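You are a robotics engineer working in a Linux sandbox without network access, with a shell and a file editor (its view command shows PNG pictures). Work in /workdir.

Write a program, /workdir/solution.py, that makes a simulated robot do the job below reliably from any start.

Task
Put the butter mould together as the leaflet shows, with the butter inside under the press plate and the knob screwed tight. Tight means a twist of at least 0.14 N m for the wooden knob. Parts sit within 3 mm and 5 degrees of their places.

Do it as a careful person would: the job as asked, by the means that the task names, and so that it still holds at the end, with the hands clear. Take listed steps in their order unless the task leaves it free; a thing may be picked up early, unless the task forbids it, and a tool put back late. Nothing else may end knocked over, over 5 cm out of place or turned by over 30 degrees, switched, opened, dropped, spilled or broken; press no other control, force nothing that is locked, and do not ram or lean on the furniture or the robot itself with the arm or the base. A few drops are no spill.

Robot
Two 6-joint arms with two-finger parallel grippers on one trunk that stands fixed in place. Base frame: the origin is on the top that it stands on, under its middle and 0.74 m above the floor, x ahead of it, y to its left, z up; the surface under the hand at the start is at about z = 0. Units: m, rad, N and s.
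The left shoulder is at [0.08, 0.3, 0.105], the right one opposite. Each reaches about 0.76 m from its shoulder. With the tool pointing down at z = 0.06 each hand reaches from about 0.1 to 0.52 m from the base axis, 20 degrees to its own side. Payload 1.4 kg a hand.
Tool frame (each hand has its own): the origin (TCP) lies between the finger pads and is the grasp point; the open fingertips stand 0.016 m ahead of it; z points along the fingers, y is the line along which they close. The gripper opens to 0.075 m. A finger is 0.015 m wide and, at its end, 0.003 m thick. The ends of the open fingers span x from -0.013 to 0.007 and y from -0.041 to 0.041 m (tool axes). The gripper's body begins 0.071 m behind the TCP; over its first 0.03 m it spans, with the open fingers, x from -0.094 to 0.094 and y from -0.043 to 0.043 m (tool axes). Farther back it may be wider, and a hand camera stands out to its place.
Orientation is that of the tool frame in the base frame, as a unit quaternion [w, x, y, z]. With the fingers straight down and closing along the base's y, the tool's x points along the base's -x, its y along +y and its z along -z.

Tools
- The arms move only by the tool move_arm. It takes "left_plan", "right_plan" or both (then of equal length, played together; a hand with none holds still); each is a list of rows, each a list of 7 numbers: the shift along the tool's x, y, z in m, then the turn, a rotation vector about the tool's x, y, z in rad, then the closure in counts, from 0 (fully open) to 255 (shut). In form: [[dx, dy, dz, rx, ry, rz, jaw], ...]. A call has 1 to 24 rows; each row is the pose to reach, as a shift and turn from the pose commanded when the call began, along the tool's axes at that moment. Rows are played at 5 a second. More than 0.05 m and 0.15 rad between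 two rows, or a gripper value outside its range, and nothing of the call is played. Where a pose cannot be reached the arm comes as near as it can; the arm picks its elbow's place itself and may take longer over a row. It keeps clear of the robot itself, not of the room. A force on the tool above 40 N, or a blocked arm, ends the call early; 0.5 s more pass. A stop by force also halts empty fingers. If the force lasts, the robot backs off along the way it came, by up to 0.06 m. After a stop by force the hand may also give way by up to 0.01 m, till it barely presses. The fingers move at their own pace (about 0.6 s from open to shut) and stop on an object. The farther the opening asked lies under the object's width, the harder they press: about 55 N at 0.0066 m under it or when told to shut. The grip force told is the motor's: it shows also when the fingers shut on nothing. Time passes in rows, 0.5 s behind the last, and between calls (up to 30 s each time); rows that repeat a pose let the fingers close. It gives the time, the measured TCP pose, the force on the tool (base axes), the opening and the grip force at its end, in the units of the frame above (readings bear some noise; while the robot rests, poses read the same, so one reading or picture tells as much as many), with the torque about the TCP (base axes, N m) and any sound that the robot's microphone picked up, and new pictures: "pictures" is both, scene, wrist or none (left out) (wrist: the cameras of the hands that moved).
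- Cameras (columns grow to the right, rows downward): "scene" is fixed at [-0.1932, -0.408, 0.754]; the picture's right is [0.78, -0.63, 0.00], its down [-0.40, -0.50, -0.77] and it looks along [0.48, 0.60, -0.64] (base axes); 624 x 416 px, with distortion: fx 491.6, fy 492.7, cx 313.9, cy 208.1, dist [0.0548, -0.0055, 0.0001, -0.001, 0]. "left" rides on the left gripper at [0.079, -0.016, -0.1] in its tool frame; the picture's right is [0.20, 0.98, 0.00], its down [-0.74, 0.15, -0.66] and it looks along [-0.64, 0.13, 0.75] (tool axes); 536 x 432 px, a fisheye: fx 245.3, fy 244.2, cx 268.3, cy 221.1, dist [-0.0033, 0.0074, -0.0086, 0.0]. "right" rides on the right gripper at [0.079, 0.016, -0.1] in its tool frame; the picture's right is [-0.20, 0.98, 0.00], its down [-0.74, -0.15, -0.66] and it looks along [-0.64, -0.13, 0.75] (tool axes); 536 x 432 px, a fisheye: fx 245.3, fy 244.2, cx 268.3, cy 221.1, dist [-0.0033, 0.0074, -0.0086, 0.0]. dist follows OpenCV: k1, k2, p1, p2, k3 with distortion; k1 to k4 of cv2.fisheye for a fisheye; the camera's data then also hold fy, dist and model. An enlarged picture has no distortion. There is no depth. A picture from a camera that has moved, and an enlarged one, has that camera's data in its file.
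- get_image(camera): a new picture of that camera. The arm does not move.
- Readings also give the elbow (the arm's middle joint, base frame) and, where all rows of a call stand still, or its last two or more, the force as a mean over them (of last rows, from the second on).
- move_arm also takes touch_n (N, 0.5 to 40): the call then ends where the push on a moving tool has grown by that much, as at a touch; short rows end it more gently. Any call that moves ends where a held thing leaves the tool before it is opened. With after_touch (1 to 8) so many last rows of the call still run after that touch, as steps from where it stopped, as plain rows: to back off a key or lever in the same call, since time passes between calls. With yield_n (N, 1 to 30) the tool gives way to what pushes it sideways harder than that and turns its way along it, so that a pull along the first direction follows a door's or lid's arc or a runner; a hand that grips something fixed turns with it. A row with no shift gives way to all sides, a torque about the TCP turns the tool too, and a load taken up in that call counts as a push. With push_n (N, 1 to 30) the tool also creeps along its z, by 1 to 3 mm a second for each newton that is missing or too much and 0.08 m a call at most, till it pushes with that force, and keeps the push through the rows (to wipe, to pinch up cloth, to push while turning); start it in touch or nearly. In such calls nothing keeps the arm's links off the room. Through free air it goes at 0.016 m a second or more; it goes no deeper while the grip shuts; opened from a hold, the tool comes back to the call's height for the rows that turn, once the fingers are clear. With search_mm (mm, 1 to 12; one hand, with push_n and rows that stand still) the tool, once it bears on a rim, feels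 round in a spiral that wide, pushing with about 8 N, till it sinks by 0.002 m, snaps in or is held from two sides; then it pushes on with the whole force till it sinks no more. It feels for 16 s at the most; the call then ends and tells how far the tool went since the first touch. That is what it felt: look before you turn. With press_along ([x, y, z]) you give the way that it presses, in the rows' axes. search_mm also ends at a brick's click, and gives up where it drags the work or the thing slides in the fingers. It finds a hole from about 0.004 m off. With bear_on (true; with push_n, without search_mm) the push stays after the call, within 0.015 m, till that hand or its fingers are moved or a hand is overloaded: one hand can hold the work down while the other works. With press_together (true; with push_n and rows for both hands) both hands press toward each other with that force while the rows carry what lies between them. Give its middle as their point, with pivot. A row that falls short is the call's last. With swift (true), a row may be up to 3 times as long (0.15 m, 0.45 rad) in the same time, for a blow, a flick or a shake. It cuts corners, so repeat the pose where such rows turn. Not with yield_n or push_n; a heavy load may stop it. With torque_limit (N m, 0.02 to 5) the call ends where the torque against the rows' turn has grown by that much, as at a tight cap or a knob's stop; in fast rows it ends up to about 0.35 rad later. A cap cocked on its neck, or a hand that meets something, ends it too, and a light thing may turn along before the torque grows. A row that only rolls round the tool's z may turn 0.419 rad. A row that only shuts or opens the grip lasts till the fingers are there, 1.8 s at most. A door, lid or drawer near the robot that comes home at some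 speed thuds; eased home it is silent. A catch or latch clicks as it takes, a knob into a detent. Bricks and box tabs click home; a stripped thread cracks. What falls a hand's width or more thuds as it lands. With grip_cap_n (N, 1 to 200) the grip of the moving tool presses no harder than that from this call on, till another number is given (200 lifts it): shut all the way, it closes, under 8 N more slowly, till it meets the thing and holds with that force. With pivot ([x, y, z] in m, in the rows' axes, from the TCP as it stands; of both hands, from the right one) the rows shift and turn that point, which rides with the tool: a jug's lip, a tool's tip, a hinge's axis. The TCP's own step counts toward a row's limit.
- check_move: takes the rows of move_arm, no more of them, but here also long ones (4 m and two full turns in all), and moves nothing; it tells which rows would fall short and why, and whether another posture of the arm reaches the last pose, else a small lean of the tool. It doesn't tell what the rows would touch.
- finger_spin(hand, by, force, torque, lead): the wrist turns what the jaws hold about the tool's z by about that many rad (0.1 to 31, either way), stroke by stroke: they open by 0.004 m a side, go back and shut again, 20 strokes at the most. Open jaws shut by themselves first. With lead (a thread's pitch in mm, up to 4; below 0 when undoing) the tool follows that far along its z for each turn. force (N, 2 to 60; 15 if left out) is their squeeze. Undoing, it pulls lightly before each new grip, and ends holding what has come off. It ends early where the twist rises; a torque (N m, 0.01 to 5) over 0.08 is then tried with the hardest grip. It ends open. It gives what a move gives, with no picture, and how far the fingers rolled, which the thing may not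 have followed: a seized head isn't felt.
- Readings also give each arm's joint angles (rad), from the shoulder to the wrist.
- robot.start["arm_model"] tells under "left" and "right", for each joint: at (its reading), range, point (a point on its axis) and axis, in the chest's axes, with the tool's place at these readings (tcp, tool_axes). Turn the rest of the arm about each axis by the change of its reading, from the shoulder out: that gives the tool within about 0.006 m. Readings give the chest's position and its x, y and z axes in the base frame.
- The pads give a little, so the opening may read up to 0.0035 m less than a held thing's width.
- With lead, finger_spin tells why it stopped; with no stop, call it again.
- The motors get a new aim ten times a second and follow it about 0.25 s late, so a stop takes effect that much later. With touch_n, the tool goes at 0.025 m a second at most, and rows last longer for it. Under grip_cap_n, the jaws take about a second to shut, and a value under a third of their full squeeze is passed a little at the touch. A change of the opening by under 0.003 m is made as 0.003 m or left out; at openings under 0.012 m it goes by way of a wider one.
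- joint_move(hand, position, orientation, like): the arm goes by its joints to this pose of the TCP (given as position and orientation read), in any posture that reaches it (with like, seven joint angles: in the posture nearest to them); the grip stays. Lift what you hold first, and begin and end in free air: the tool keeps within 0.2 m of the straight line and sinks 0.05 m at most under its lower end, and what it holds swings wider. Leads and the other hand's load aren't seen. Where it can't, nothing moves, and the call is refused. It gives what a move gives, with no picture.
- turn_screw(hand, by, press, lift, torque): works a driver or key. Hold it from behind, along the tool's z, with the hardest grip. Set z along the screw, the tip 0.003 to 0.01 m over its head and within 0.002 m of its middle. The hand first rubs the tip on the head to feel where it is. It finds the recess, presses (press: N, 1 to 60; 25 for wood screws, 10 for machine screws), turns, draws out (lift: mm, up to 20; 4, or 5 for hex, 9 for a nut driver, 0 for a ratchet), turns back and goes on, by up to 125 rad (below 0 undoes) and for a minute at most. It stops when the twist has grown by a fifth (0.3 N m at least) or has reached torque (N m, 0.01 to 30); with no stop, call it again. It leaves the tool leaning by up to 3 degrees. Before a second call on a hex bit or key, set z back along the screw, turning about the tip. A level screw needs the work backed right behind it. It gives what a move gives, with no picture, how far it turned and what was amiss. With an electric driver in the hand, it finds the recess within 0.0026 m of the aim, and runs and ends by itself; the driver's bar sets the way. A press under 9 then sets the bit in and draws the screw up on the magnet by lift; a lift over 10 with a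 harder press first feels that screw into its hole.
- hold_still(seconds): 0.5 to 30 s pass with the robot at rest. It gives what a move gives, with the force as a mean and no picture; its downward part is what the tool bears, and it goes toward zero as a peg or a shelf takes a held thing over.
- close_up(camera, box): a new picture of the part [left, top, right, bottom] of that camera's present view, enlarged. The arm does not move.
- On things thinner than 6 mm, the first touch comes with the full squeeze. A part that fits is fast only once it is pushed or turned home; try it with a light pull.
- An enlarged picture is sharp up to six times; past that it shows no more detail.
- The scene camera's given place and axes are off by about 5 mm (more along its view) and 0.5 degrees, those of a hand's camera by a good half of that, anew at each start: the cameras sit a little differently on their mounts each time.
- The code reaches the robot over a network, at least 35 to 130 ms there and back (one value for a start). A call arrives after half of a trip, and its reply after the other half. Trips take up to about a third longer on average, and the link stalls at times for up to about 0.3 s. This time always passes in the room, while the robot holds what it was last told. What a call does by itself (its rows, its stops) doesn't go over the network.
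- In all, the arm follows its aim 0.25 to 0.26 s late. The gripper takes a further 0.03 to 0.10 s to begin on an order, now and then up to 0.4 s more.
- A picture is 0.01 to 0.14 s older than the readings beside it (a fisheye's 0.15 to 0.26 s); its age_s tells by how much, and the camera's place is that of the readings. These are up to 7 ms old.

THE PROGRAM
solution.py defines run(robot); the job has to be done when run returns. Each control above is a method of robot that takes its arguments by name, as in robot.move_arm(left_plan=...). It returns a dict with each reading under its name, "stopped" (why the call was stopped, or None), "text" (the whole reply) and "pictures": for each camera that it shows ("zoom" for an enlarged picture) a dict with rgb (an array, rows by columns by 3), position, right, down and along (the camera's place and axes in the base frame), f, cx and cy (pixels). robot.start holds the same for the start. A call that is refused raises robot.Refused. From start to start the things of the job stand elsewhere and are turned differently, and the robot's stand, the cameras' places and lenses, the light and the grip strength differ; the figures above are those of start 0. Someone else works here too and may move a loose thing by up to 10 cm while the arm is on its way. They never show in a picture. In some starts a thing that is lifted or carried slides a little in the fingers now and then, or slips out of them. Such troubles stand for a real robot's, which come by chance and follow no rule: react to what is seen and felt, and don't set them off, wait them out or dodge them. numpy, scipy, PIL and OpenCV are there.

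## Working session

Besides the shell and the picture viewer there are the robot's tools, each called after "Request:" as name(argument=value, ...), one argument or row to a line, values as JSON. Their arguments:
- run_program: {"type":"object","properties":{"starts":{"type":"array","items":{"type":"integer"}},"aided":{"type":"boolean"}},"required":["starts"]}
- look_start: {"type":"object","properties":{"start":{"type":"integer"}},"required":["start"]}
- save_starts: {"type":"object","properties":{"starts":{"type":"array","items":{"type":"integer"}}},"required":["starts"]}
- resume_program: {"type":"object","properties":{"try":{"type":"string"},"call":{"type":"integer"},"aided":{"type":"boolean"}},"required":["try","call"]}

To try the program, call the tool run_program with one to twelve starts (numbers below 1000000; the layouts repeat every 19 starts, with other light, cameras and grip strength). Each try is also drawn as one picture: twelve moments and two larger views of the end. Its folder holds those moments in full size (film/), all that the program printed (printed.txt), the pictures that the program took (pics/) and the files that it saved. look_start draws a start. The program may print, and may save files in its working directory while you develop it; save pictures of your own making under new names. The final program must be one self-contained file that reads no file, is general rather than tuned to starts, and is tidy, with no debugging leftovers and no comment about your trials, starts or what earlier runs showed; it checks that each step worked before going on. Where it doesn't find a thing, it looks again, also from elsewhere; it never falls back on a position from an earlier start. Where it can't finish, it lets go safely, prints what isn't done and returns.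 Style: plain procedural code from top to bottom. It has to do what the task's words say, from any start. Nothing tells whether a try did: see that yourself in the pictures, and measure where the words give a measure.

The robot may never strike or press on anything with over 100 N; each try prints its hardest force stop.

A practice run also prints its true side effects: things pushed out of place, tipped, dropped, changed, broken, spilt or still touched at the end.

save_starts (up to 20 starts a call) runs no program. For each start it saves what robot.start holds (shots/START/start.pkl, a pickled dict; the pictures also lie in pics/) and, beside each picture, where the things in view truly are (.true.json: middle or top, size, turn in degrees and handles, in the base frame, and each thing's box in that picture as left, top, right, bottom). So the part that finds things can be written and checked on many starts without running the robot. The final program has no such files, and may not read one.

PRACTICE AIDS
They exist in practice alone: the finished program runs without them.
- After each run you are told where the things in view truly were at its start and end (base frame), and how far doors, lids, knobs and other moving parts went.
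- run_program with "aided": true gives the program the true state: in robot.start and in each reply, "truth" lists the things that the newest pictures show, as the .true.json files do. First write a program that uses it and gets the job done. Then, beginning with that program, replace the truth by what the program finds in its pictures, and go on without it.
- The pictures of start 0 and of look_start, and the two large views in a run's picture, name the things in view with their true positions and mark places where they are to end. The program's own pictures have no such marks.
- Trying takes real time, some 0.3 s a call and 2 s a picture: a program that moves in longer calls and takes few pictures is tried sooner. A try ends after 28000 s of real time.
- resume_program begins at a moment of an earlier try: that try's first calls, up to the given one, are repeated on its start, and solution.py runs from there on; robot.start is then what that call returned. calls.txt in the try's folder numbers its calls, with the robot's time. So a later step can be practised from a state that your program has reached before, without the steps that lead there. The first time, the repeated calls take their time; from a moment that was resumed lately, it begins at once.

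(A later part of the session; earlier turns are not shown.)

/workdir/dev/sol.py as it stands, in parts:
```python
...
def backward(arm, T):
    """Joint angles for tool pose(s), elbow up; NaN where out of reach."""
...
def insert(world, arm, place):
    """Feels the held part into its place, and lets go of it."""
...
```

```bash
cd /workdir && for r in 061 063; do head -9 runs/${r}_start44/full.txt | grep -av 'refit\|alike' | cut -c1-160; done; cat > /tmp/t.py <<'EOF'
import sys,glob,pickle,os
sys.path.insert(0,'/workdir/dev')
from sol import *
import sol
sys.modules['solution']=sol
np.set_printoptions(precision=3)
for f in sorted(glob.glob('/workdir/runs/063_start44/k*_work.pkl'))[:3]:
    view,k,shape,M,place,P,truth=pickle.load(open(f,'rb'))
    a=view['arm']
    print(f[-13:],'P',(P[:3,3]*1e3).round(),'q',view['joints'],'aim',backward(a,a.aim))
EOF
python3 /tmp/t.py
```

```text
pick butter right pitch 0.6 width 0.05 
  short [-1.3  0.8 -2.2  0.4 -0.3 -0.1]  then [-1.3  0.8 -2.2  0.4 -0.3 -0.1] skew 0.0
  width 0.0481 3.5
  load 0.55  [-1.2 -0.4  0.7  0.1 -2.  -0.4] mould 0.65 0.59 off [-5.1 -2.2 65.1 -0.3  1.4 -0.1] [('true 64', 3)]
  load 0.56  [-1.2 -0.4  0.8  0.3 -2.  -0.3] mould 0.62 0.58 off [ 2.6 -0.8 64.5 -0.   0.2 -0.2] [('true 64', 2)]
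pick butter right pitch 0.6 width 0.05 
  short [-1.6  1.1 -2.9 -0.  -1.2 -0.1]  then [-1.6  1.1 -2.9 -0.  -1.2 -0.1] skew 0.0
  width 0.0481 4.1
  load 0.60  [ 1.1 -0.2  2.8 -0.3 -4.3  0.2] mould 0.58 0.52 off [-6.2 -2.5 59.3  0.5  0.1 -0.5] [('true 57', 1)]
  load 0.63  [ 1.  -0.1  4.1  0.  -5.1  0.1] mould 0.61 0.54 off [ 1.5 -1.5 64.9 -0.2 -0.7 -0.2] [('true 64', 1)]
k004_work.pkl P [236. 205.  88.] q [ 1.212  0.767  0.743  1.084  1.473 -0.135] aim [ 1.214  0.757  0.762  1.072  1.475 -0.133]
k005_work.pkl P [235. 214.  93.] q [ 1.223  0.834  0.596  1.162  1.481 -0.138] aim [ 1.223  0.819  0.624  1.145  1.48  -0.136]
k006_work.pkl P [234. 213.  81.] q [ 1.226  0.842  0.629  1.139  1.486 -0.142] aim [ 1.227  0.811  0.686  1.105  1.48  -0.136]
```

```bash
cd /workdir && ls && wc -l src/* && cat build.py && cat dev/x_stats.py && cat dev/sum.sh
```

```text
build.py
dev
ed.py
mont.py
pics
runs
shots
solution.py
src
src_ctx3
src_ctx9
start0
tr.py
   259 src/a_shapes.py
   297 src/b_vision.py
    97 src/c_arm.py
   366 src/d_plan.py
   151 src/e_move.py
   345 src/f_survey.py
   414 src/g_task.py
    71 src/z_debug.py
  2000 total
import sys,glob,re
final='--final' in sys.argv
extra=[a for a in sys.argv[1:] if a.endswith('.py')]
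src=''.join(open(f).read() for f in sorted(glob.glob('/workdir/src/[a-y]_*.py')))
if final:
    src=''.join(l for l in src.splitlines(True) if not l.rstrip().endswith('#dbg'))
else:
    src+=open('/workdir/src/z_debug.py').read()
for f in extra: src+='\n\n'+open(f).read()
open('/workdir/dev/sol.py' if '--lib' in sys.argv else '/workdir/solution.py','w').write(src)
real_run=run
@logged
def run(robot):
    KEEP[0]=True;LIMIT[0]=5
    real_run(robot)
    print(open('full.txt').read().splitlines()[-1],file=sys.__stdout__)
#!/bin/bash
# anomalies of runs
for d in /workdir/runs/$1*; do echo "== $(basename $d)"; grep -a 'Trouble\|CHAOS\|relay\|False\|NUDG\|SEEK\|FAIL\|stopped in\|thud\|Error\|handover\|Not done' $d/full.txt | grep -av 'torque grew' | cut -c1-${2:-170}; done
```

```bash
cd /workdir && cat src/g_task.py
```

```text
# ---------------------------------------------------------------- picking up

def in_plane(T):
    """The share of a small step in the tool frame that a part can make between the fingers."""
    return from_step(to_step(T) * (1, 0, 1, 0, 1, 0))


def squeeze(world, arm, part, grasp):
    """Shuts the fingers on a part, on the butter only as far as it takes to carry it; tells whether they hold it."""
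    if part.kind != 'butter':
        set_fingers(world, arm, 0, grip_cap_n=200)
        print('  width', arm.width, arm.force)  #dbg
        return abs(arm.width - grasp.width + 0.001) < 0.0035
    for depth in (0.0028, 0.004, 0.0055):
        # The fingers close in steps of a millimetre, and press most evenly when aimed just short of a step.
        set_fingers(world, arm, arm.width - round(arm.width - grasp.width + depth, 3) + 0.32 * MM)
        print('  width', arm.width, arm.force)  #dbg
        if arm.force > 2.8:
            return True
        set_fingers(world, arm, grasp.opening)
    return False


def take(world, arm, part, grasp):
    """Brings the open fingers round a part by sight, and shuts them on it."""
    arm.opening = grasp.opening
    hover, goal = grasp.skew @ grasp.hover, grasp.skew @ grasp.pose
    settle(world, arm, way_to(arm, part.pose @ hover))
    for attempt in range(3):
        view = close_view(world, arm, part)
        if not attempt:
            check_ends(world, view, part.on if part.on and part.on is not world.mould else part)
        if part.on:
            refit(world, view, part.on)
        if not refit(world, view, part):
            raise lose(part)
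        if not part.checked and turned_otherwise(world, view, part):
            raise Trouble(f'the {part.kind} lies another way round')
        if np.linalg.norm((part.pose @ hover - hand_pose(arm))[:3, 3]) < 0.004:
            break
        settle(world, arm, part.pose @ hover, 0.008)
    way = sweep(part.pose @ grasp.skew, grasp)
    feel(world, arm, way)
    if refit(world, close_view(world, arm, part), part):
        _, aside, ahead = (inv(hand_pose(arm)) @ part.pose @ goal)[:3, 3]
        print('  short', mmdeg(inv(hand_pose(arm)) @ part.pose @ goal), end='')  #dbg
        if abs(aside) > 0.0015 or ahead > 0.002:
            feel(world, arm, part.pose @ goal)
        print('  then', mmdeg(inv(hand_pose(arm)) @ part.pose @ goal), 'skew %.1f' % np.linalg.norm(to_step(grasp.skew)[3:]))  #dbg
        grip = in_plane(inv(hand_pose(arm)) @ part.pose @ grasp.pose) @ inv(grasp.pose)
        if squeeze(world, arm, part, grasp):
            arm.holds, arm.grasp, arm.grip = part, grasp, grip
            part.on = part.floor = None
            return
        set_fingers(world, arm, grasp.opening)
    feel(world, arm, way[::-1])
    raise lose(part)


def see_load(world, arm):
    """Measures how the part sits in the hand, where it may have slid; gives the view."""
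    part = arm.holds
    view = look(world, arm)
    hand = hand_pose(arm)
    guess = hand @ in_plane(arm.grip @ arm.grasp.pose) @ inv(arm.grasp.pose)
    points = moved(guess, part.shape['point'])
    reach = moved(arm.grip, part.shape['point'])[:, 0]
    enlarge(world, view, points[reach > reach.max() - 0.02])
    enlarge(world, view, points[reach > 0], 220)
    across = abs(arm.grip[1, :3]) > 0.7
    doubt = spread(np.where(across, 0.5, 3), np.where(across, 3, 0.3))
    keep('load', view, part.kind, guess, standing(world, part))  #dbg
    slides = [np.zeros(6)] + [spread((x, 0, z), (0, tilt, 0)) for x, z, tilt in
                              ((8, 0, 0), (-8, 0, 0), (0, 8, 0), (0, 0, 8), (0, 0, -8))]
    fits = [fit(view, part.shape, hand @ from_step(slide) @ inv(hand) @ guess, doubt, standing(world, part)) for slide in slides]
    found = fits[np.argmax([found['match'] + weakest(found) + 0.1 * (k == 0) for k, found in enumerate(fits)])]
    print('  load %.2f' % found['match'], '' if found is fits[0] else 'SLID(%.2f)' % fits[0]['match'], mmdeg(inv(hand) @ found['pose'] @ arm.grasp.pose), end='')  #dbg
    relocate(world, part, found['pose'])
    return view


def unclench(world, arm):
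    """Opens fingers that a broken-off step has left shut on something that is not to be carried."""
    if not arm.holds and arm.force > 1.2:
        set_fingers(world, arm, min(OPEN, arm.width + 0.01))


def let_go(world, arm, room=0.014):
    """Opens the fingers by this much and draws them off the part."""
    arm.holds = None
    set_fingers(world, arm, min(OPEN, arm.width + room))
    away = (hand_pose(arm) @ inv(arm.grasp.pose))[:3, :3] @ (arm.grasp.hover - arm.grasp.pose)[:3, 3]
    feel(world, arm, [lifted(arm, shift(*share * away) @ hand_pose(arm), 0) for share in np.linspace(0.15, 1.1, 7)])


def hand_over(world, plan):
    """Holds the part out, and lets the other hand take it from the top."""
    giver, part = plan.arm, plan.arm.holds
    follow(world, giver, way_to(giver, plan.meeting @ inv(giver.grip)))
    see_load(world, giver)
    settle(world, giver, plan.meeting @ inv(giver.grip), 0.008)
    take(world, partner(world, giver), part, plan.second)
    let_go(world, giver, 0.02)
    rest(world, giver)


# ---------------------------------------------------------------- putting down

def see_work(world, arm, place):
    """Measures the held part and the mould in one view; gives the part's pose against its place."""
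    view = see_load(world, arm)
    if not refit(world, view, world.mould):
        raise lose(world.mould)
    off = inv(world.mould.pose @ place) @ arm.holds.pose
    print(' off', mmdeg(off), true_height(world, arm.holds, place))  #dbg
    keep('work', view, arm.holds.kind, world.mould.shape, world.mould.pose, place, arm.holds.pose, world.robot.truth)  #dbg
    snap(view, [(arm.holds.shape, arm.holds.pose), (world.mould.shape, world.mould.pose)], 'work_' + arm.holds.kind)  #dbg
    return off


def line_up(world, arm, place, start):
    """Brings the held part to the start of its way in, by sight."""
    corners = arm.holds.shape['corners']
    for _ in range(3):
        goal = within_reach(world, arm, place, start)[0]
        settle(world, arm, world.mould.pose @ place @ goal @ inv(arm.grip), 0.005)
        if abs(moved(see_work(world, arm, place), corners) - moved(goal, corners)).max() < 0.004:
            return


def ease(world, arm, place, poses):
    """Takes the held part through poses against its place."""
    feel(world, arm, world.mould.pose @ place @ within_reach(world, arm, place, poses) @ inv(arm.grip))


def proud(part, off):
    """How high (mm) the highest corner of a part stands over its place."""
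    corners = part.shape['corners']
    return (moved(off, corners) - corners)[:, 2].max() / MM


def sinking(top, bottom):
    """The poses, row by row, of a part that is lowered in its guides with a slight shake."""
    rows = np.arange(1, 19)
    heights = np.interp(rows, (0, 15), (top, bottom))
    return flat(0.7 * MM * np.sin(rows * np.pi / 2), MM * np.sin(rows * np.pi / 3), heights, 0)


def centre(world, arm, place):
    """Nudges the held part, which no guides hold to its place, till it hangs right over it."""
    see_work(world, arm, place)
    for _ in range(8):
        miss = (world.mould.pose @ place)[:2, 3] - moved(arm.holds.pose, arm.holds.shape['middle'])[:2]
        print('  miss', miss * 1e3, end='')  #dbg
        if np.linalg.norm(miss) < 0.6 * MM:
            return
        play(world, arm, np.array([shift(*np.clip(0.7 * miss, -MM, MM)) @ arm.aim] * 2))


def insert(world, arm, place):
    """Feels the held part into its place, and lets go of it."""
    part = arm.holds
    _, found_way, bottom, _ = HEIGHTS[part.kind]
    way = entry(part, arm.grasp.pose)
    over = within_reach(world, arm, place, shift(z=0.005) @ way[0])[0]
    settle(world, arm, way_to(arm, lifted(arm, world.mould.pose @ place @ over @ inv(arm.grip), sag(arm))))
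    see_work(world, arm, place)
    for aside in (0, 0, 1, -1, 1.5, -1.5):
        line_up(world, arm, place, way[0])
        ease(world, arm, place, shift(y=aside * MM) @ way)
        off = see_work(world, arm, place)
        print('TRIAL', part.kind, proud(part, off) < found_way, '%.1f' % proud(part, off), mmdeg(off), true_height(world, part, place))  #dbg
        if proud(part, off) < found_way:
            if way[-1, 2, 3] > (bottom + 1) * MM:
                ease(world, arm, place, sinking(way[-1, 2, 3], bottom * MM))
            if part.kind == 'butter':
                centre(world, arm, place)
            let_go(world, arm, 0.006 if part.kind == 'clamp' else 0.01)
            part.pose, part.on = shift(z=0.008 * (part.kind == 'knob')) @ world.mould.pose @ place, world.mould
            return
        follow(world, arm, lifted(arm, hand_pose(arm), max(way[0, 2, 3] + 0.002 - off[2, 3], 0)), 0.005)
    raise Trouble(f'the {part.kind} does not go into its place')


def set_down(world, arm):
    """Stands the held part on a free spot, or lays it there if it is not held for that."""
    part, grasp = arm.holds, arm.grasp
    rest(world, partner(world, arm))
    held_side_up = max(QUARTER_TURNS, key=lambda R: R[2] @ (grasp.hover - grasp.pose)[:, 3])
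    for lying in (np.eye(4), levelled(part, held_side_up, 0)):
        spots, onward = free_spots(world, part, lying)
        index = cheapest(effort(world, spots, [grasp])[HANDS.index(arm.hand), 0] + onward,
                         lambda k: has_room(world, part, spots[k], grasp, grasp.opening))
        if index:
            spot = spots[index]
            follow(world, arm, way_to(arm, shift(z=0.02 + sag(arm)) @ spot @ inv(arm.grip)))
            see_load(world, arm)
            settle(world, arm, shift(z=0.012) @ spot @ inv(arm.grip), 0.005)
            feel(world, arm, straight(shift(z=0.012), shift(z=-0.004), 9) @ spot @ inv(arm.grip))
            let_go(world, arm)
            part.pose, part.floor, part.checked = righted(part, levelled(part, spot, 0)), 0.0, False
            print('\nSET DOWN', part.kind, spot[:3, 3] * 1e3, true_near(world, part, spot))  #dbg
            return
    raise Trouble(f'there is no room to set the {part.kind} down')


def lower_till_touch(world, arm):
    """Lowers the held part till it bears on what lies under it."""
    height = moved(arm.holds.pose, arm.holds.shape['corners'])[:, 2].min()
    way = straight(hand_pose(arm), shift(z=-height) @ hand_pose(arm), 20)
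    play(world, arm, paced(arm, readings_at(arm, way), 0.005), touch_n=10)


def bring(world, part):
    """Takes a part to one of its places, or else into the hand that is to stand it up elsewhere."""
    plan = plan_move(world, part, [0]) or plan_move(world, part, [0.2, -0.2]) or plan_move(world, part, [0.4, -0.4])
    if not plan:
        part.lost = True
        raise Trouble(f'neither hand can get at the {part.kind}')
    arm = plan.arm
    print('pick', part.kind, arm.hand, 'pitch %.1f' % np.arccos(-.9999 * (part.pose @ plan.grasp.pose)[2, 2]), 'width', plan.grasp.width, 'handover' if plan.second else 'relay' if plan.place is None else '')  #dbg
    rest(world, partner(world, arm))
    take(world, arm, part, plan.grasp)
    follow(world, arm, lifted(arm, hand_pose(arm), 0.02), 0.005)
    if plan.second:
        hand_over(world, plan)
    if plan.place is not None:
        insert(world, arm, plan.place)


def inspect(world, arm, part, place):
    """Measures a part that lies at its place; gives its pose against that place."""
    view = close_view(world, arm, part)
    enlarge(world, view, part.pose[:3, 3], 250)
    part.on, part.floor = world.mould, None
    if not refit(world, view, world.mould):
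        raise lose(world.mould)
    loose = part.kind in ('side', 'knob')
    doubt = spread((2, 1.5, 3), (1, 2, 0.7)) if loose else spread((0.1, 1, 3), (0.3, 0.3, 0.7))
    guess = part.pose if loose else shift(z=(part.pose - world.mould.pose @ place)[2, 3]) @ world.mould.pose @ place
    found = fit(view, part.shape, guess, doubt, standing(world, part))
    off = inv(world.mould.pose @ place) @ found['pose']
    print('\nINSPECT', part.kind, '%.2f' % found['match'], found['count'], '%.1f' % proud(part, off), mmdeg(off), true_height(world, part, place))  #dbg
    keep('insp', view, part.kind, world.mould.shape, world.mould.pose, place, part.pose, world.robot.truth)  #dbg
    snap(view, [(part.shape, found['pose']), (world.mould.shape, world.mould.pose)], 'insp_' + part.kind)  #dbg
    if found['match'] < SEEN:
        raise lose(part)
    part.pose = found['pose']
    if part.kind == 'side' and turned_otherwise(world, view, part):
        raise Trouble('the side stands the wrong way round')
    return off


# ---------------------------------------------------------------- screwing the knob on

PITCH = 0.00125
TWIST = 0.3  # N m: well over what counts as tight, and well under what turns the mould on the table
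STEP = 0.13


def longest_stroke(world, knob):
    """The arm, and the hand's poses against the knob, that turn it clockwise by the most at a time."""
    best = (0, None, None)
    grasps = [grasp for grasp in usual_grasps(knob) if grasp.pose[1, 1] > 0.999]
    for arm, grasp in itertools.product(world.arms, grasps):
        poses = turn(2, -np.arange(0, 4 * np.pi, STEP)) @ grasp.pose
        room = slack(arm, flat(*knob.pose[:2, 3], world.mould.pose[2, 3] + 0.102, 0) @ poses)
        for fine, rows in itertools.groupby(range(len(poses)), (room > 0.05).item):
            rows = list(rows)[:25]
            worth = fine * len(rows) * (1 - 0.5 * np.arccos(-grasp.pose[2, 2]))
            if worth > best[0]:
                best = (worth, arm, poses[rows])
    if best[0] < 4:
        raise Trouble('neither hand can turn the knob')
    return best[1:]


def screw(world, knob, place):
    """Turns the knob down its stud, stroke by stroke, till it is tight; false if it doesn't catch the thread."""
    arm, stroke = longest_stroke(world, knob)
    print('stroke', arm.hand, len(stroke), np.arccos(-stroke[0, 2, 2]))  #dbg
    rest(world, partner(world, arm))
    arm.opening = 0.05
    at, stops = len(stroke) // 2, 0
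    settle(world, arm, way_to(arm, lifted(arm, flat(*knob.pose[:3, 3], 0) @ stroke[at], 0.04)))
    height = inspect(world, arm, knob, place)[2, 3]
    seat = flat(*knob.pose[:2, 3], (world.mould.pose @ place)[2, 3], 0)
    follow(world, arm, shift(z=height) @ seat @ stroke[at], 0.008)
    for strokes_left in reversed(range(round(110 / (STEP * len(stroke))))):
        poses = shift(z=height) @ seat @ stroke
        follow(world, arm, poses[at::-1])
        set_fingers(world, arm, 0, grip_cap_n=35)
        if abs(arm.width - 0.031) > 0.005:
            set_fingers(world, arm, 0.05)
            break
        if stops:
            poses = np.vstack([between(arm, a, b, 0.045) for a, b in zip(poses[:6], poses[1:])])
        reply = play(world, arm, forward(arm, readings_at(arm, shift(z=-0.002) @ poses[1:])), torque_limit=TWIST)
        at = np.argmin(abs(joints_at(arm, seat @ stroke)[:, 5] - arm.joints[5]))
        set_fingers(world, arm, 0.05)
        height = max(0, height - at * STEP / (2 * np.pi) * PITCH)
        stops = stops + 1 if 'torque' in (reply['stopped'] or '') else 0
        print('  turned', at, stops, '%.1f' % (height / MM), reply[arm.hand + '_ft_torque'])  #dbg
        if stops == 2:
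            break
    follow(world, arm, [lifted(arm, hand_pose(arm), rise) for rise in (0.015, 0.03, 0.04)], 0.006)
    knob.pose = shift(z=height) @ seat
    height = proud(knob, inspect(world, arm, knob, place))
    if not strokes_left and not stops and height > 6.5:
        return False
    if stops < 2 or height > 4:
        raise Trouble('the knob is not tight')
    return True


# ---------------------------------------------------------------- the job

def accept(world, part):
    """If a part lies at one of its places, checks it from near, and makes it a piece of the mould if it is home."""
    places, corners = turns_of(world, part.kind), part.shape['corners']
    gaps = np.linalg.norm(moved(world.mould.pose @ places, corners) - moved(part.pose, corners), axis=-1).max(1)
    if gaps.min() > 0.015 or part.kind == 'clamp' and not part.on:
        return False
    place = places[gaps.argmin()]
    arm = min(world.arms, key=lambda arm: np.linalg.norm((hand_pose(arm) - part.pose)[:3, 3]))
    if np.linalg.norm((hand_pose(arm) - part.pose)[:2, 3]) > 0.03 or not part.on:
        grasps = usual_grasps(part)
        costs = effort(world, world.mould.pose @ place, [SimpleNamespace(pose=g.pose, hover=g.pose) for g in grasps])
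        a, g, _ = np.unravel_index(costs.argmin(), costs.shape)
        arm = world.arms[a]
        rest(world, partner(world, arm))
        follow(world, arm, way_to(arm, lifted(arm, part.pose @ grasps[g].pose, CARRY + 0.01, hand_points(arm.width))))
    off = inspect(world, arm, part, place)
    if proud(part, off) > HEIGHTS[part.kind][3] or np.hypot(*off[:2, 3]) > 0.012:
        return False
    if part.kind == 'knob' and not screw(world, part, place):
        return False
    if part.kind == 'plate':
        world.places['knob'] = [shift(*(place @ off)[:2, 3]) @ PLACES['knob'][0]]
    world.things = [thing for thing in world.things if thing is not part]
    world.places[part.kind] = [T for T in world.places[part.kind] if np.linalg.norm((T - place)[:3, 3]) > 0.01]
    world.mould.shape = combined([(world.mould.shape, np.eye(4)), (part.shape, place @ shift(*off[:2, 3]))])
    return True


def next_step(world, kind):
    """Does the next thing that it takes to get a part of this kind into the mould."""
    part = next(thing for thing in world.things if thing.kind == kind)
    holders = [arm for arm in world.arms if arm.holds]
    for arm in world.arms:
        unclench(world, arm)
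    if world.mould.lost:
        seek(world, world.mould)
    elif holders:
        set_down(world, holders[0])
    elif part.lost:
        seek(world, part)
    elif not accept(world, part):
        bring(world, part)


def went_well(step, world, *arguments):
    """Carries out a step; tells whether it went through."""
    try:
        step(world, *arguments)
    except (Trouble, world.robot.Refused, np.linalg.LinAlgError) as trouble:
        print(f'Trouble: {trouble}.')
        world.troubles += 1
        checkpoint(world, 'trouble%d' % world.robot.n, quiet=True) if hasattr(world.robot, 'n') else 0  #dbg
        return False
    return True


def assemble(world):
    """Puts the parts in, in the leaflet's order; gives up on a part after too many tries."""
    for kind in PLACES:
        for left in range(len(world.places[kind]), 0, -1):
            world.troubles = 0
            checkpoint(world, kind + str(left), quiet=True)  #dbg
            for step in itertools.count():
                if len(world.places[kind]) < left:
                    break
                if world.troubles > LIMIT[0]: raise Trouble('limit')  #dbg
                if world.troubles > 10 or step > 30:
                    raise Trouble(f'the {kind} could not be put in')
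                went_well(next_step, world, kind)


def stand_down(world):
    """Leaves both hands empty and out of the way."""
    for arm in world.arms:
        for step in (set_down, set_down, lower_till_touch, let_go):
            if arm.holds:
                went_well(step, world, arm)
        went_well(unclench, world, arm)
        went_well(rest, world, arm)


def make_world(robot):
    return SimpleNamespace(robot=robot, arms=[make_arm(robot.start, hand) for hand in HANDS], things=[],
                           places=dict(PLACES), troubles=0)


def run(robot):
    robot = Counted(robot)  #dbg
    world = make_world(robot)
    if went_well(survey, world) or went_well(survey, world):
        take_stock(world)
        went_well(assemble, world)
    stand_down(world)
    undone = [f'{kind} ({len(places)})' for kind, places in world.places.items() if places]
    print('Not done: ' + ', '.join(undone) if undone else 'The mould is together and the knob is tight.')
```

```bash
cd /workdir && cat src/c_arm.py src/e_move.py && cat src/z_debug.py
```

```text
# ---------------------------------------------------------------- arms
# An arm's joints truly stand at their readings plus fixed offsets, plus what shifts the tool by a
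# fixed step, and its camera sits a little off its given mount.  Hand poses are true poses, not readings.

JOINTS = [0, 1, 3, 4, 5, 6]
AXES = (2, 1, 1, 1, 0, 2)
SQUARE = np.array([0, 0, 1, 1, 1, 0]) * np.pi / 2
DOWN = turn(1, np.pi)
OPEN = 0.075


def read_pose(reply, hand):
    w, x, y, z = reply[hand + '_orientation']
    return pose(Rotation.from_quat([x, y, z, w]).as_matrix(), reply[hand + '_position'])


def make_arm(start, hand):
    """An arm's geometry at the joint angles SQUARE, where the tool points down, and its state."""
    model = start['arm_model'][hand]
    axes, points, at, limits = (np.array(model[key])[JOINTS] for key in ('axis', 'point', 'at', 'range'))
    points += start['chest position']
    T = np.eye(4)
    for k in range(6):
        swing = about(points[k], from_step(np.r_[0, 0, 0, unit(axes[k]) * (SQUARE[k] - at[k])]))
        axes[k], points[k] = T[:3, :3] @ axes[k], moved(T, points[k])
        T = T @ swing
    points[:, 1] = points[0, 1]
    points[4:] = points[5, 0], points[0, 1], points[4, 2]
    tool = read_pose(start, hand)
    given_mount = inv(tool) @ camera_pose(start['pictures'][hand])
    return SimpleNamespace(hand=hand, side=np.sign(points[0, 1]), points=points, limits=limits, tool=T @ tool,
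                           signs=np.sign(axes[range(6), AXES]), given_mount=given_mount, mount=given_mount,
                           offsets=np.zeros(6), shift=np.zeros(3), joints=at, width=start[hand + '_width'],
                           force=0.0, aim=tool, opening=OPEN, holds=None, grip=None, barred=np.empty((0, 6)))


def forward(arm, joints):
    """Tool pose(s) at joint angles."""
    T = np.eye(4)
    for k in range(6):
        T = T @ about(arm.points[k], turn(AXES[k], arm.signs[k] * (joints[..., k] - SQUARE[k])))
    return T @ arm.tool


def backward(arm, T):
    """Joint angles for tool pose(s), elbow up; NaN where out of reach."""
    M = T @ inv(arm.tool)
    wrist = M[..., :3, :3] @ arm.points[5] + M[..., :3, 3] - arm.points[0]
    swing = np.arctan2(wrist[..., 1], wrist[..., 0])
    R = turn(2, -swing) @ M
    pitch = np.arctan2(R[..., 0, 2], R[..., 2, 2])
    tip, roll = np.arcsin(-np.clip(R[..., 1, 2], -1, 1)), np.arctan2(R[..., 1, 0], R[..., 1, 1])
    foot, upper, fore, link = np.diff(arm.points[:5, 2] + 1j * arm.points[:5, 0])
    span = wrist[..., 2] + 1j * np.hypot(wrist[..., 0], wrist[..., 1]) - foot - link * np.exp(1j * pitch)
    cosine = (abs(span) ** 2 - abs(upper) ** 2 - abs(fore) ** 2) / (2 * abs(upper * fore))
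    elbow = np.arccos(np.where(abs(cosine) < 1, cosine, np.nan)) - np.angle(fore / upper)
    shoulder = np.angle(span * np.conj(upper + fore * np.exp(1j * elbow)))
    return np.stack([swing, shoulder, elbow, pitch - shoulder - elbow, tip, roll], -1) * arm.signs + SQUARE


def true_joints(arm, joints):
    """The angles at which the joints stand at their readings."""
    nudged = backward(arm, shift(*arm.shift / 100) @ forward(arm, joints))
    return joints + arm.offsets + 100 * (nudged - joints)


def hand_at(arm, joints):
    """True hand pose(s) at joint readings."""
    return forward(arm, true_joints(arm, joints))


def joints_at(arm, T, rounds=8):
    """Joint readings at true hand pose(s)."""
    joints = rough = backward(arm, shift(*-arm.shift) @ T) - arm.offsets
    for _ in range(rounds):
        joints = np.clip(joints + np.nan_to_num(backward(arm, T) - true_joints(arm, joints)), rough - 0.05, rough + 0.05)
    return joints


def hand_pose(arm):
    return hand_at(arm, arm.joints)


def slack(arm, T):
    """How far (rad) the joints stay from their limits, a straight elbow and barred postures, at hand pose(s)."""
    joints = np.array([backward(arm, T), joints_at(arm, T, 0)])
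    room = np.minimum(joints - arm.limits[:, 0], arm.limits[:, 1] - joints).min(-1)
    apart = abs(joints[..., None, :] - arm.barred).max(-1).min(-1, initial=1) - 0.08
    return np.nan_to_num(np.min([room, joints[..., 2] - 0.55, apart], (0, 1)), nan=-1.0)


def crowding(arm, T):
    """How far the shoulder lies within two balls round the hand, where the robot may refuse to go."""
    centres, radii = np.array([(0.082, 0, -0.096), (-0.031, 0, -0.053)]), (0.12, 0.16)
    return (radii - np.linalg.norm(moved(T, centres) - arm.points[0], axis=-1)).max(-1, initial=0)


# ---------------------------------------------------------------- moving and looking

FRICTION = 0.22 * DEG  # by about this much a moving joint trails its command


def note(world, reply):
    """Takes over the readings of a reply, and notices a part that has slipped out."""
    for arm in world.arms:
        arm.joints = backward(arm, read_pose(reply, arm.hand))
        arm.width, arm.force = reply[arm.hand + '_width'], reply[arm.hand + '_finger_force']
    for arm in world.arms:
        part = arm.holds
        if part:
            part.pose = hand_pose(arm) @ arm.grip
        if part and (arm.width < arm.grasp.width - 0.008 or arm.force < 1.2):
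            arm.holds, arm.opening, part.lost = None, OPEN, True
            raise Trouble(f'the {part.kind} slipped out of the fingers')


def play(world, arm, aims, **options):
    """Plays rows of tool poses, as the readings have them; arm.aim keeps the one that was last commanded."""
    jaw = round(255 * (1 - arm.opening / OPEN))
    for _ in range(len(aims) // 24 + 4):
        chunk = aims[:24]
        rows = [[*map(float, to_step(T)), jaw] for T in inv(arm.aim) @ chunk]
        reply = world.robot.move_arm(**{arm.hand + '_plan': rows}, **options)
        stopped = reply['stopped'] or ''
        shortfall = np.linalg.norm((read_pose(reply, arm.hand) - chunk[-1])[:3, 3])
        if 'out of reach' in reply['text']: print('REACH %.1f' % (shortfall / MM), [l for l in reply['text'].splitlines() if 'out of reach' in l])  #dbg
        if not stopped and 'meet the robot' in reply['text'] and shortfall > 0.006:
            arm.barred, stopped = np.vstack([arm.barred, backward(arm, chunk[-1])]), 'the arm would meet the robot'
        arm.aim = read_pose(reply, arm.hand) if stopped else chunk[-1]
        note(world, reply)
        if 'left the tool' in stopped:
            # Soft butter that gives between the fingers passes for lost; note has checked that it is there.
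            aims = aims[np.linalg.norm(chunk - arm.aim, axis=(1, 2)).argmin():]
        elif stopped and 'torque_limit' not in options:
            break
        elif stopped or len(aims) <= 24:
            return reply
        else:
            aims = aims[24:]
    raise Trouble('a move was stopped: ' + stopped)


def readings_at(arm, poses):
    """The joint readings at hand poses."""
    joints = joints_at(arm, np.reshape(poses, (-1, 4, 4)))
    allowed = np.clip(joints, *arm.limits.T)
    if not (abs(joints - allowed) < 0.08).all():
        raise Trouble('the way is out of reach')
    return allowed


def paced(arm, joints, stride):
    """Rows that follow a path of joint readings, at most stride and 0.14 rad apart."""
    rows, aims = [arm.aim], forward(arm, joints)
    while len(aims):
        ahead = np.array([to_step(T) for T in inv(rows[-1]) @ aims])
        sizes = np.maximum(np.linalg.norm(ahead[:, :3], axis=1) / stride, np.linalg.norm(ahead[:, 3:], axis=1) / 0.14)
        within = np.argmax(np.r_[sizes, 2] > 1)
        rows.append(aims[within - 1] if within else rows[-1] @ from_step(ahead[0] / np.ceil(sizes[0])))
        aims = aims[within:]
    return np.array(rows[1:] + rows[-1:])


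def follow(world, arm, poses, stride=0.035):
    """Moves the hand to a pose in free air, or along a path."""
    play(world, arm, paced(arm, readings_at(arm, poses), stride))


def settle(world, arm, poses, stride=0.035):
    """As follow, but a fading shake frees the joints of their friction, so that the sag that is left can be taken out."""
    joints = readings_at(arm, poses)
    shake = np.outer(np.linspace(0.8, 0, 11) * (-1) ** np.arange(11) * DEG, (1, 1, -1, 1, 1, 1))
    reply = play(world, arm, np.vstack([paced(arm, joints, stride), forward(arm, joints[-1] + shake)]))
    arm.aim = read_pose(reply, arm.hand)


def feel(world, arm, poses):
    """Plays hand poses that lie close together, one a row, with each joint's command ahead by its friction."""
    joints = readings_at(arm, poses)
    lead = FRICTION * np.tanh(np.diff(joints, axis=0, prepend=[arm.joints]) / (0.1 * DEG))
    play(world, arm, np.vstack([paced(arm, joints[:1] + lead[:1], 0.01)[:-1], forward(arm, joints + lead)]))


def set_fingers(world, arm, opening, **options):
    arm.opening = opening
    return play(world, arm, np.array([arm.aim] * 2), **options)


def sag(arm):
    """By about how much the arm gives under its load."""
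    return 0.018 if arm.holds and arm.holds.kind == 'butter' else 0.0


def way_to(arm, T):
    """Poses that bring the hand, with its load, to T by way of the carrying height."""
    points = hand_points(max(arm.width, arm.opening))
    if arm.holds:
        points = np.vstack([points, moved(arm.grip, arm.holds.shape['corners'])])
    return route(arm, hand_pose(arm), T, points, CARRY + sag(arm))


def rest(world, arm):
    """Takes an arm out of the way."""
    T = station(arm, *REST)
    if np.linalg.norm((hand_pose(arm) - T)[:3, 3]) > 0.03:
        follow(world, arm, way_to(arm, T))


def partner(world, arm):
    return next(other for other in world.arms if other is not arm)


def look(world, arm):
    """A view from the hand's camera."""
    picture = world.robot.get_image(camera=arm.hand)['pictures'][arm.hand]
    arm.joints = backward(arm, camera_pose(picture) @ inv(arm.given_mount))
    other = partner(world, arm)
    return posed({'pictures': [picture], 'arm': arm, 'joints': arm.joints,
                  'screens': [(hand_shape(arm.width), None), (whole_hand(other.width), hand_pose(other))]})


def posed(view):
    """Sets a view's camera and hand where the arm's present calibration puts them."""
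    hand = hand_at(view['arm'], view['joints'])
    view['camera'] = hand @ view['arm'].mount
    view['screens'][0] = view['screens'][0][0], hand
    return view


def enlarge(world, view, points, least=130):
    """Adds to the view an enlarged picture of what lies round some points."""
    whole = view['pictures'][0]
    pixels = project(whole, moved(inv(view['camera']), np.reshape(points, (-1, 3))))
    pixels = pixels[in_picture(whole, pixels)]
    if len(pixels):
        middle = (pixels.min(0) + pixels.max(0)) / 2
        half = np.clip(np.ptp(pixels, axis=0).max() + 12, least, 300) / 2
        corner = np.clip(middle - half, 0, np.array(whole['rgb'].shape[1::-1]) - 2 * half)
        box = [int(v) for v in (*corner, *(corner + 2 * half))]
        view['pictures'].append(world.robot.close_up(camera=view['arm'].hand, box=box)['pictures']['zoom'])


def close_view(world, arm, thing):
    view = look(world, arm)
    enlarge(world, view, moved(thing.pose, thing.shape['point']))
    return view


def overlay(view, items, k=0, scale=1.0):
    pic=view['pictures'][k];im=cv2.resize(pic['rgb'],None,fx=scale,fy=scale,interpolation=cv2.INTER_CUBIC)
    for n,(shape,T) in enumerate(items):
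        eye=moved(inv(T),view['camera'][:3,3])-shape['point'];f1=(eye*shape['face1']).sum(1)>0;f2=(eye*shape['face2']).sum(1)>0
        ok=np.where(shape['smooth'],f1!=f2,f1|f2);ok[1::2]&=shape['smooth'][1::2]
        X=moved(T,shape['point']+1e-4*(shape['face1']+shape['face2']))[ok];X=moved(T,shape['point'])[ok][unhidden(view,X,items)]
        X=moved(inv(view['camera']),X);X=X[X[:,2]>.01]
        for u,v in (project(pic,X)+.5)*scale-.5:
            if abs(u)<5000 and abs(v)<5000: cv2.circle(im,(int(u*16),int(v*16)),9,[(0,255,0),(0,255,255),(255,0,255)][n%3],-1,cv2.LINE_AA,4)
    return im


np.set_printoptions(suppress=True,linewidth=200,precision=1)
SHOT=[0]
def snap(view,items,name):
    SHOT[0]+=1
    ims=[cv2.copyMakeBorder(overlay(view,items,k),0,536-p['rgb'].shape[0],0,0,0) for k,p in enumerate(view['pictures'])]
    cv2.imwrite('v%03d_%s.jpg'%(SHOT[0],name),np.hstack(ims)[...,::-1],[1,92])
def mmdeg(T): return to_step(T)/spread(1,1)
import pickle,sys,time,copy
KEEP=[False]
def bare(view):
    return dict(view,pictures=[{k:v for k,v in p.items() if k not in('tints','light','materials')} for p in view['pictures']])
def keep(name,view,*rest):
    if KEEP[0]: pickle.dump((bare(view),*rest),open('k%03d_%s.pkl'%(SHOT[0]+1,name),'wb'))
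class Counted:
    def __init__(s,robot,n=0): s.r=robot;s.n=n;s.truth={};s.alltruth=[];s.last=robot.start
    def __getattr__(s,k):
        f=getattr(s.r,k)
        if not callable(f) or isinstance(f,type): return f
        def g(*a,**kw):
            s.n+=1;r=f(*a,**kw);s.last=r
            if r.get('truth'): s.truth=r['truth'];s.alltruth=(s.alltruth+[r['truth']])[-16:]
            if r.get('stopped') or 'heard' in r['text'].lower() or 'sound' in r['text'].lower(): print('   [call %d %s: %s | %s]'%(s.n,k,r.get('stopped'),[l for l in r['text'].splitlines() if 'heard' in l.lower() or 'sound' in l.lower()]))
            return r
        return g
def checkpoint(world,name,*more,quiet=False):
    r=world.robot;world.robot=None
    for a in world.arms: a.lens={k:v for k,v in a.lens.items() if k not in('tints','light','materials')}
    pickle.dump((r.n,world,*more),open(name+'.pkl','wb'));world.robot=r
    print('CHECKPOINT',name,r.n,file=sys.stdout if quiet else sys.__stdout__)
def restore(robot,path):
    n,world,*more=pickle.load(open('/workdir/runs/'+path+'.pkl','rb'));world.robot=Counted(robot,n)
    for a in world.arms: a.barred=getattr(a,'barred',np.empty((0,6)))
    return (world,*more)
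def true_height(world,part,place):
    P=world.mould.pose@place;z=place[2,3]
    return [('true %.0f'%((t['foot_top_z'][0]-z)*1e3),t.get('tilt')) for t in world.robot.truth if part.kind in t['name'] and 'holder' not in t['name'] and 'dish' not in t['name'] and np.linalg.norm(t['centre'][:2]-P[:2,3])<.025]
def logged(f):
    def run(robot):
        out=sys.stdout;sys.stdout=open('full.txt','w',buffering=1)
        try: f(robot)
        finally: sys.stdout.close();sys.stdout=out
    return run
LIMIT=[4]
def true_near(world,thing,T):
    c=moved(T,thing.shape['middle']);k={'base':'mould base'}.get(thing.kind,thing.kind)
    L=[t for t in world.robot.truth if k in t['name'] and 'holder' not in t['name'] and 'dish' not in t['name']]
    if not L: return None
    t=min(L,key=lambda t:np.linalg.norm(t['centre']-c));return 'err',(c-t['centre'])*1e3,'tilt',t.get('tilt'),'vs %.0f'%np.degrees(np.arccos(np.clip(T[2,2],-1,1)))
def keep_seek(world,views,thing,area,T):
    SHOT[0]+=1
    ims=[overlay(v,[(thing.shape,T)]) for v in views[:4]];ims+=[cv2.resize(overlay(views[1],[(thing.shape,T)],-1),(536,432))]*(len(ims)<4)
    cv2.imwrite('v%03d_seek_%s.jpg'%(SHOT[0],thing.kind),np.vstack([np.hstack(ims[:2]),np.hstack(ims[2:])])[...,::-1],[1,92])
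    r=world.robot;world.robot=None
    pickle.dump((world,[bare(v) for v in views],thing,area,T,getattr(r,'alltruth',None)),open('k%03d_seek.pkl'%SHOT[0],'wb'));world.robot=r
def begin(robot):
    world=make_world(robot);survey(world);take_stock(world);return world
ALL=[]
```

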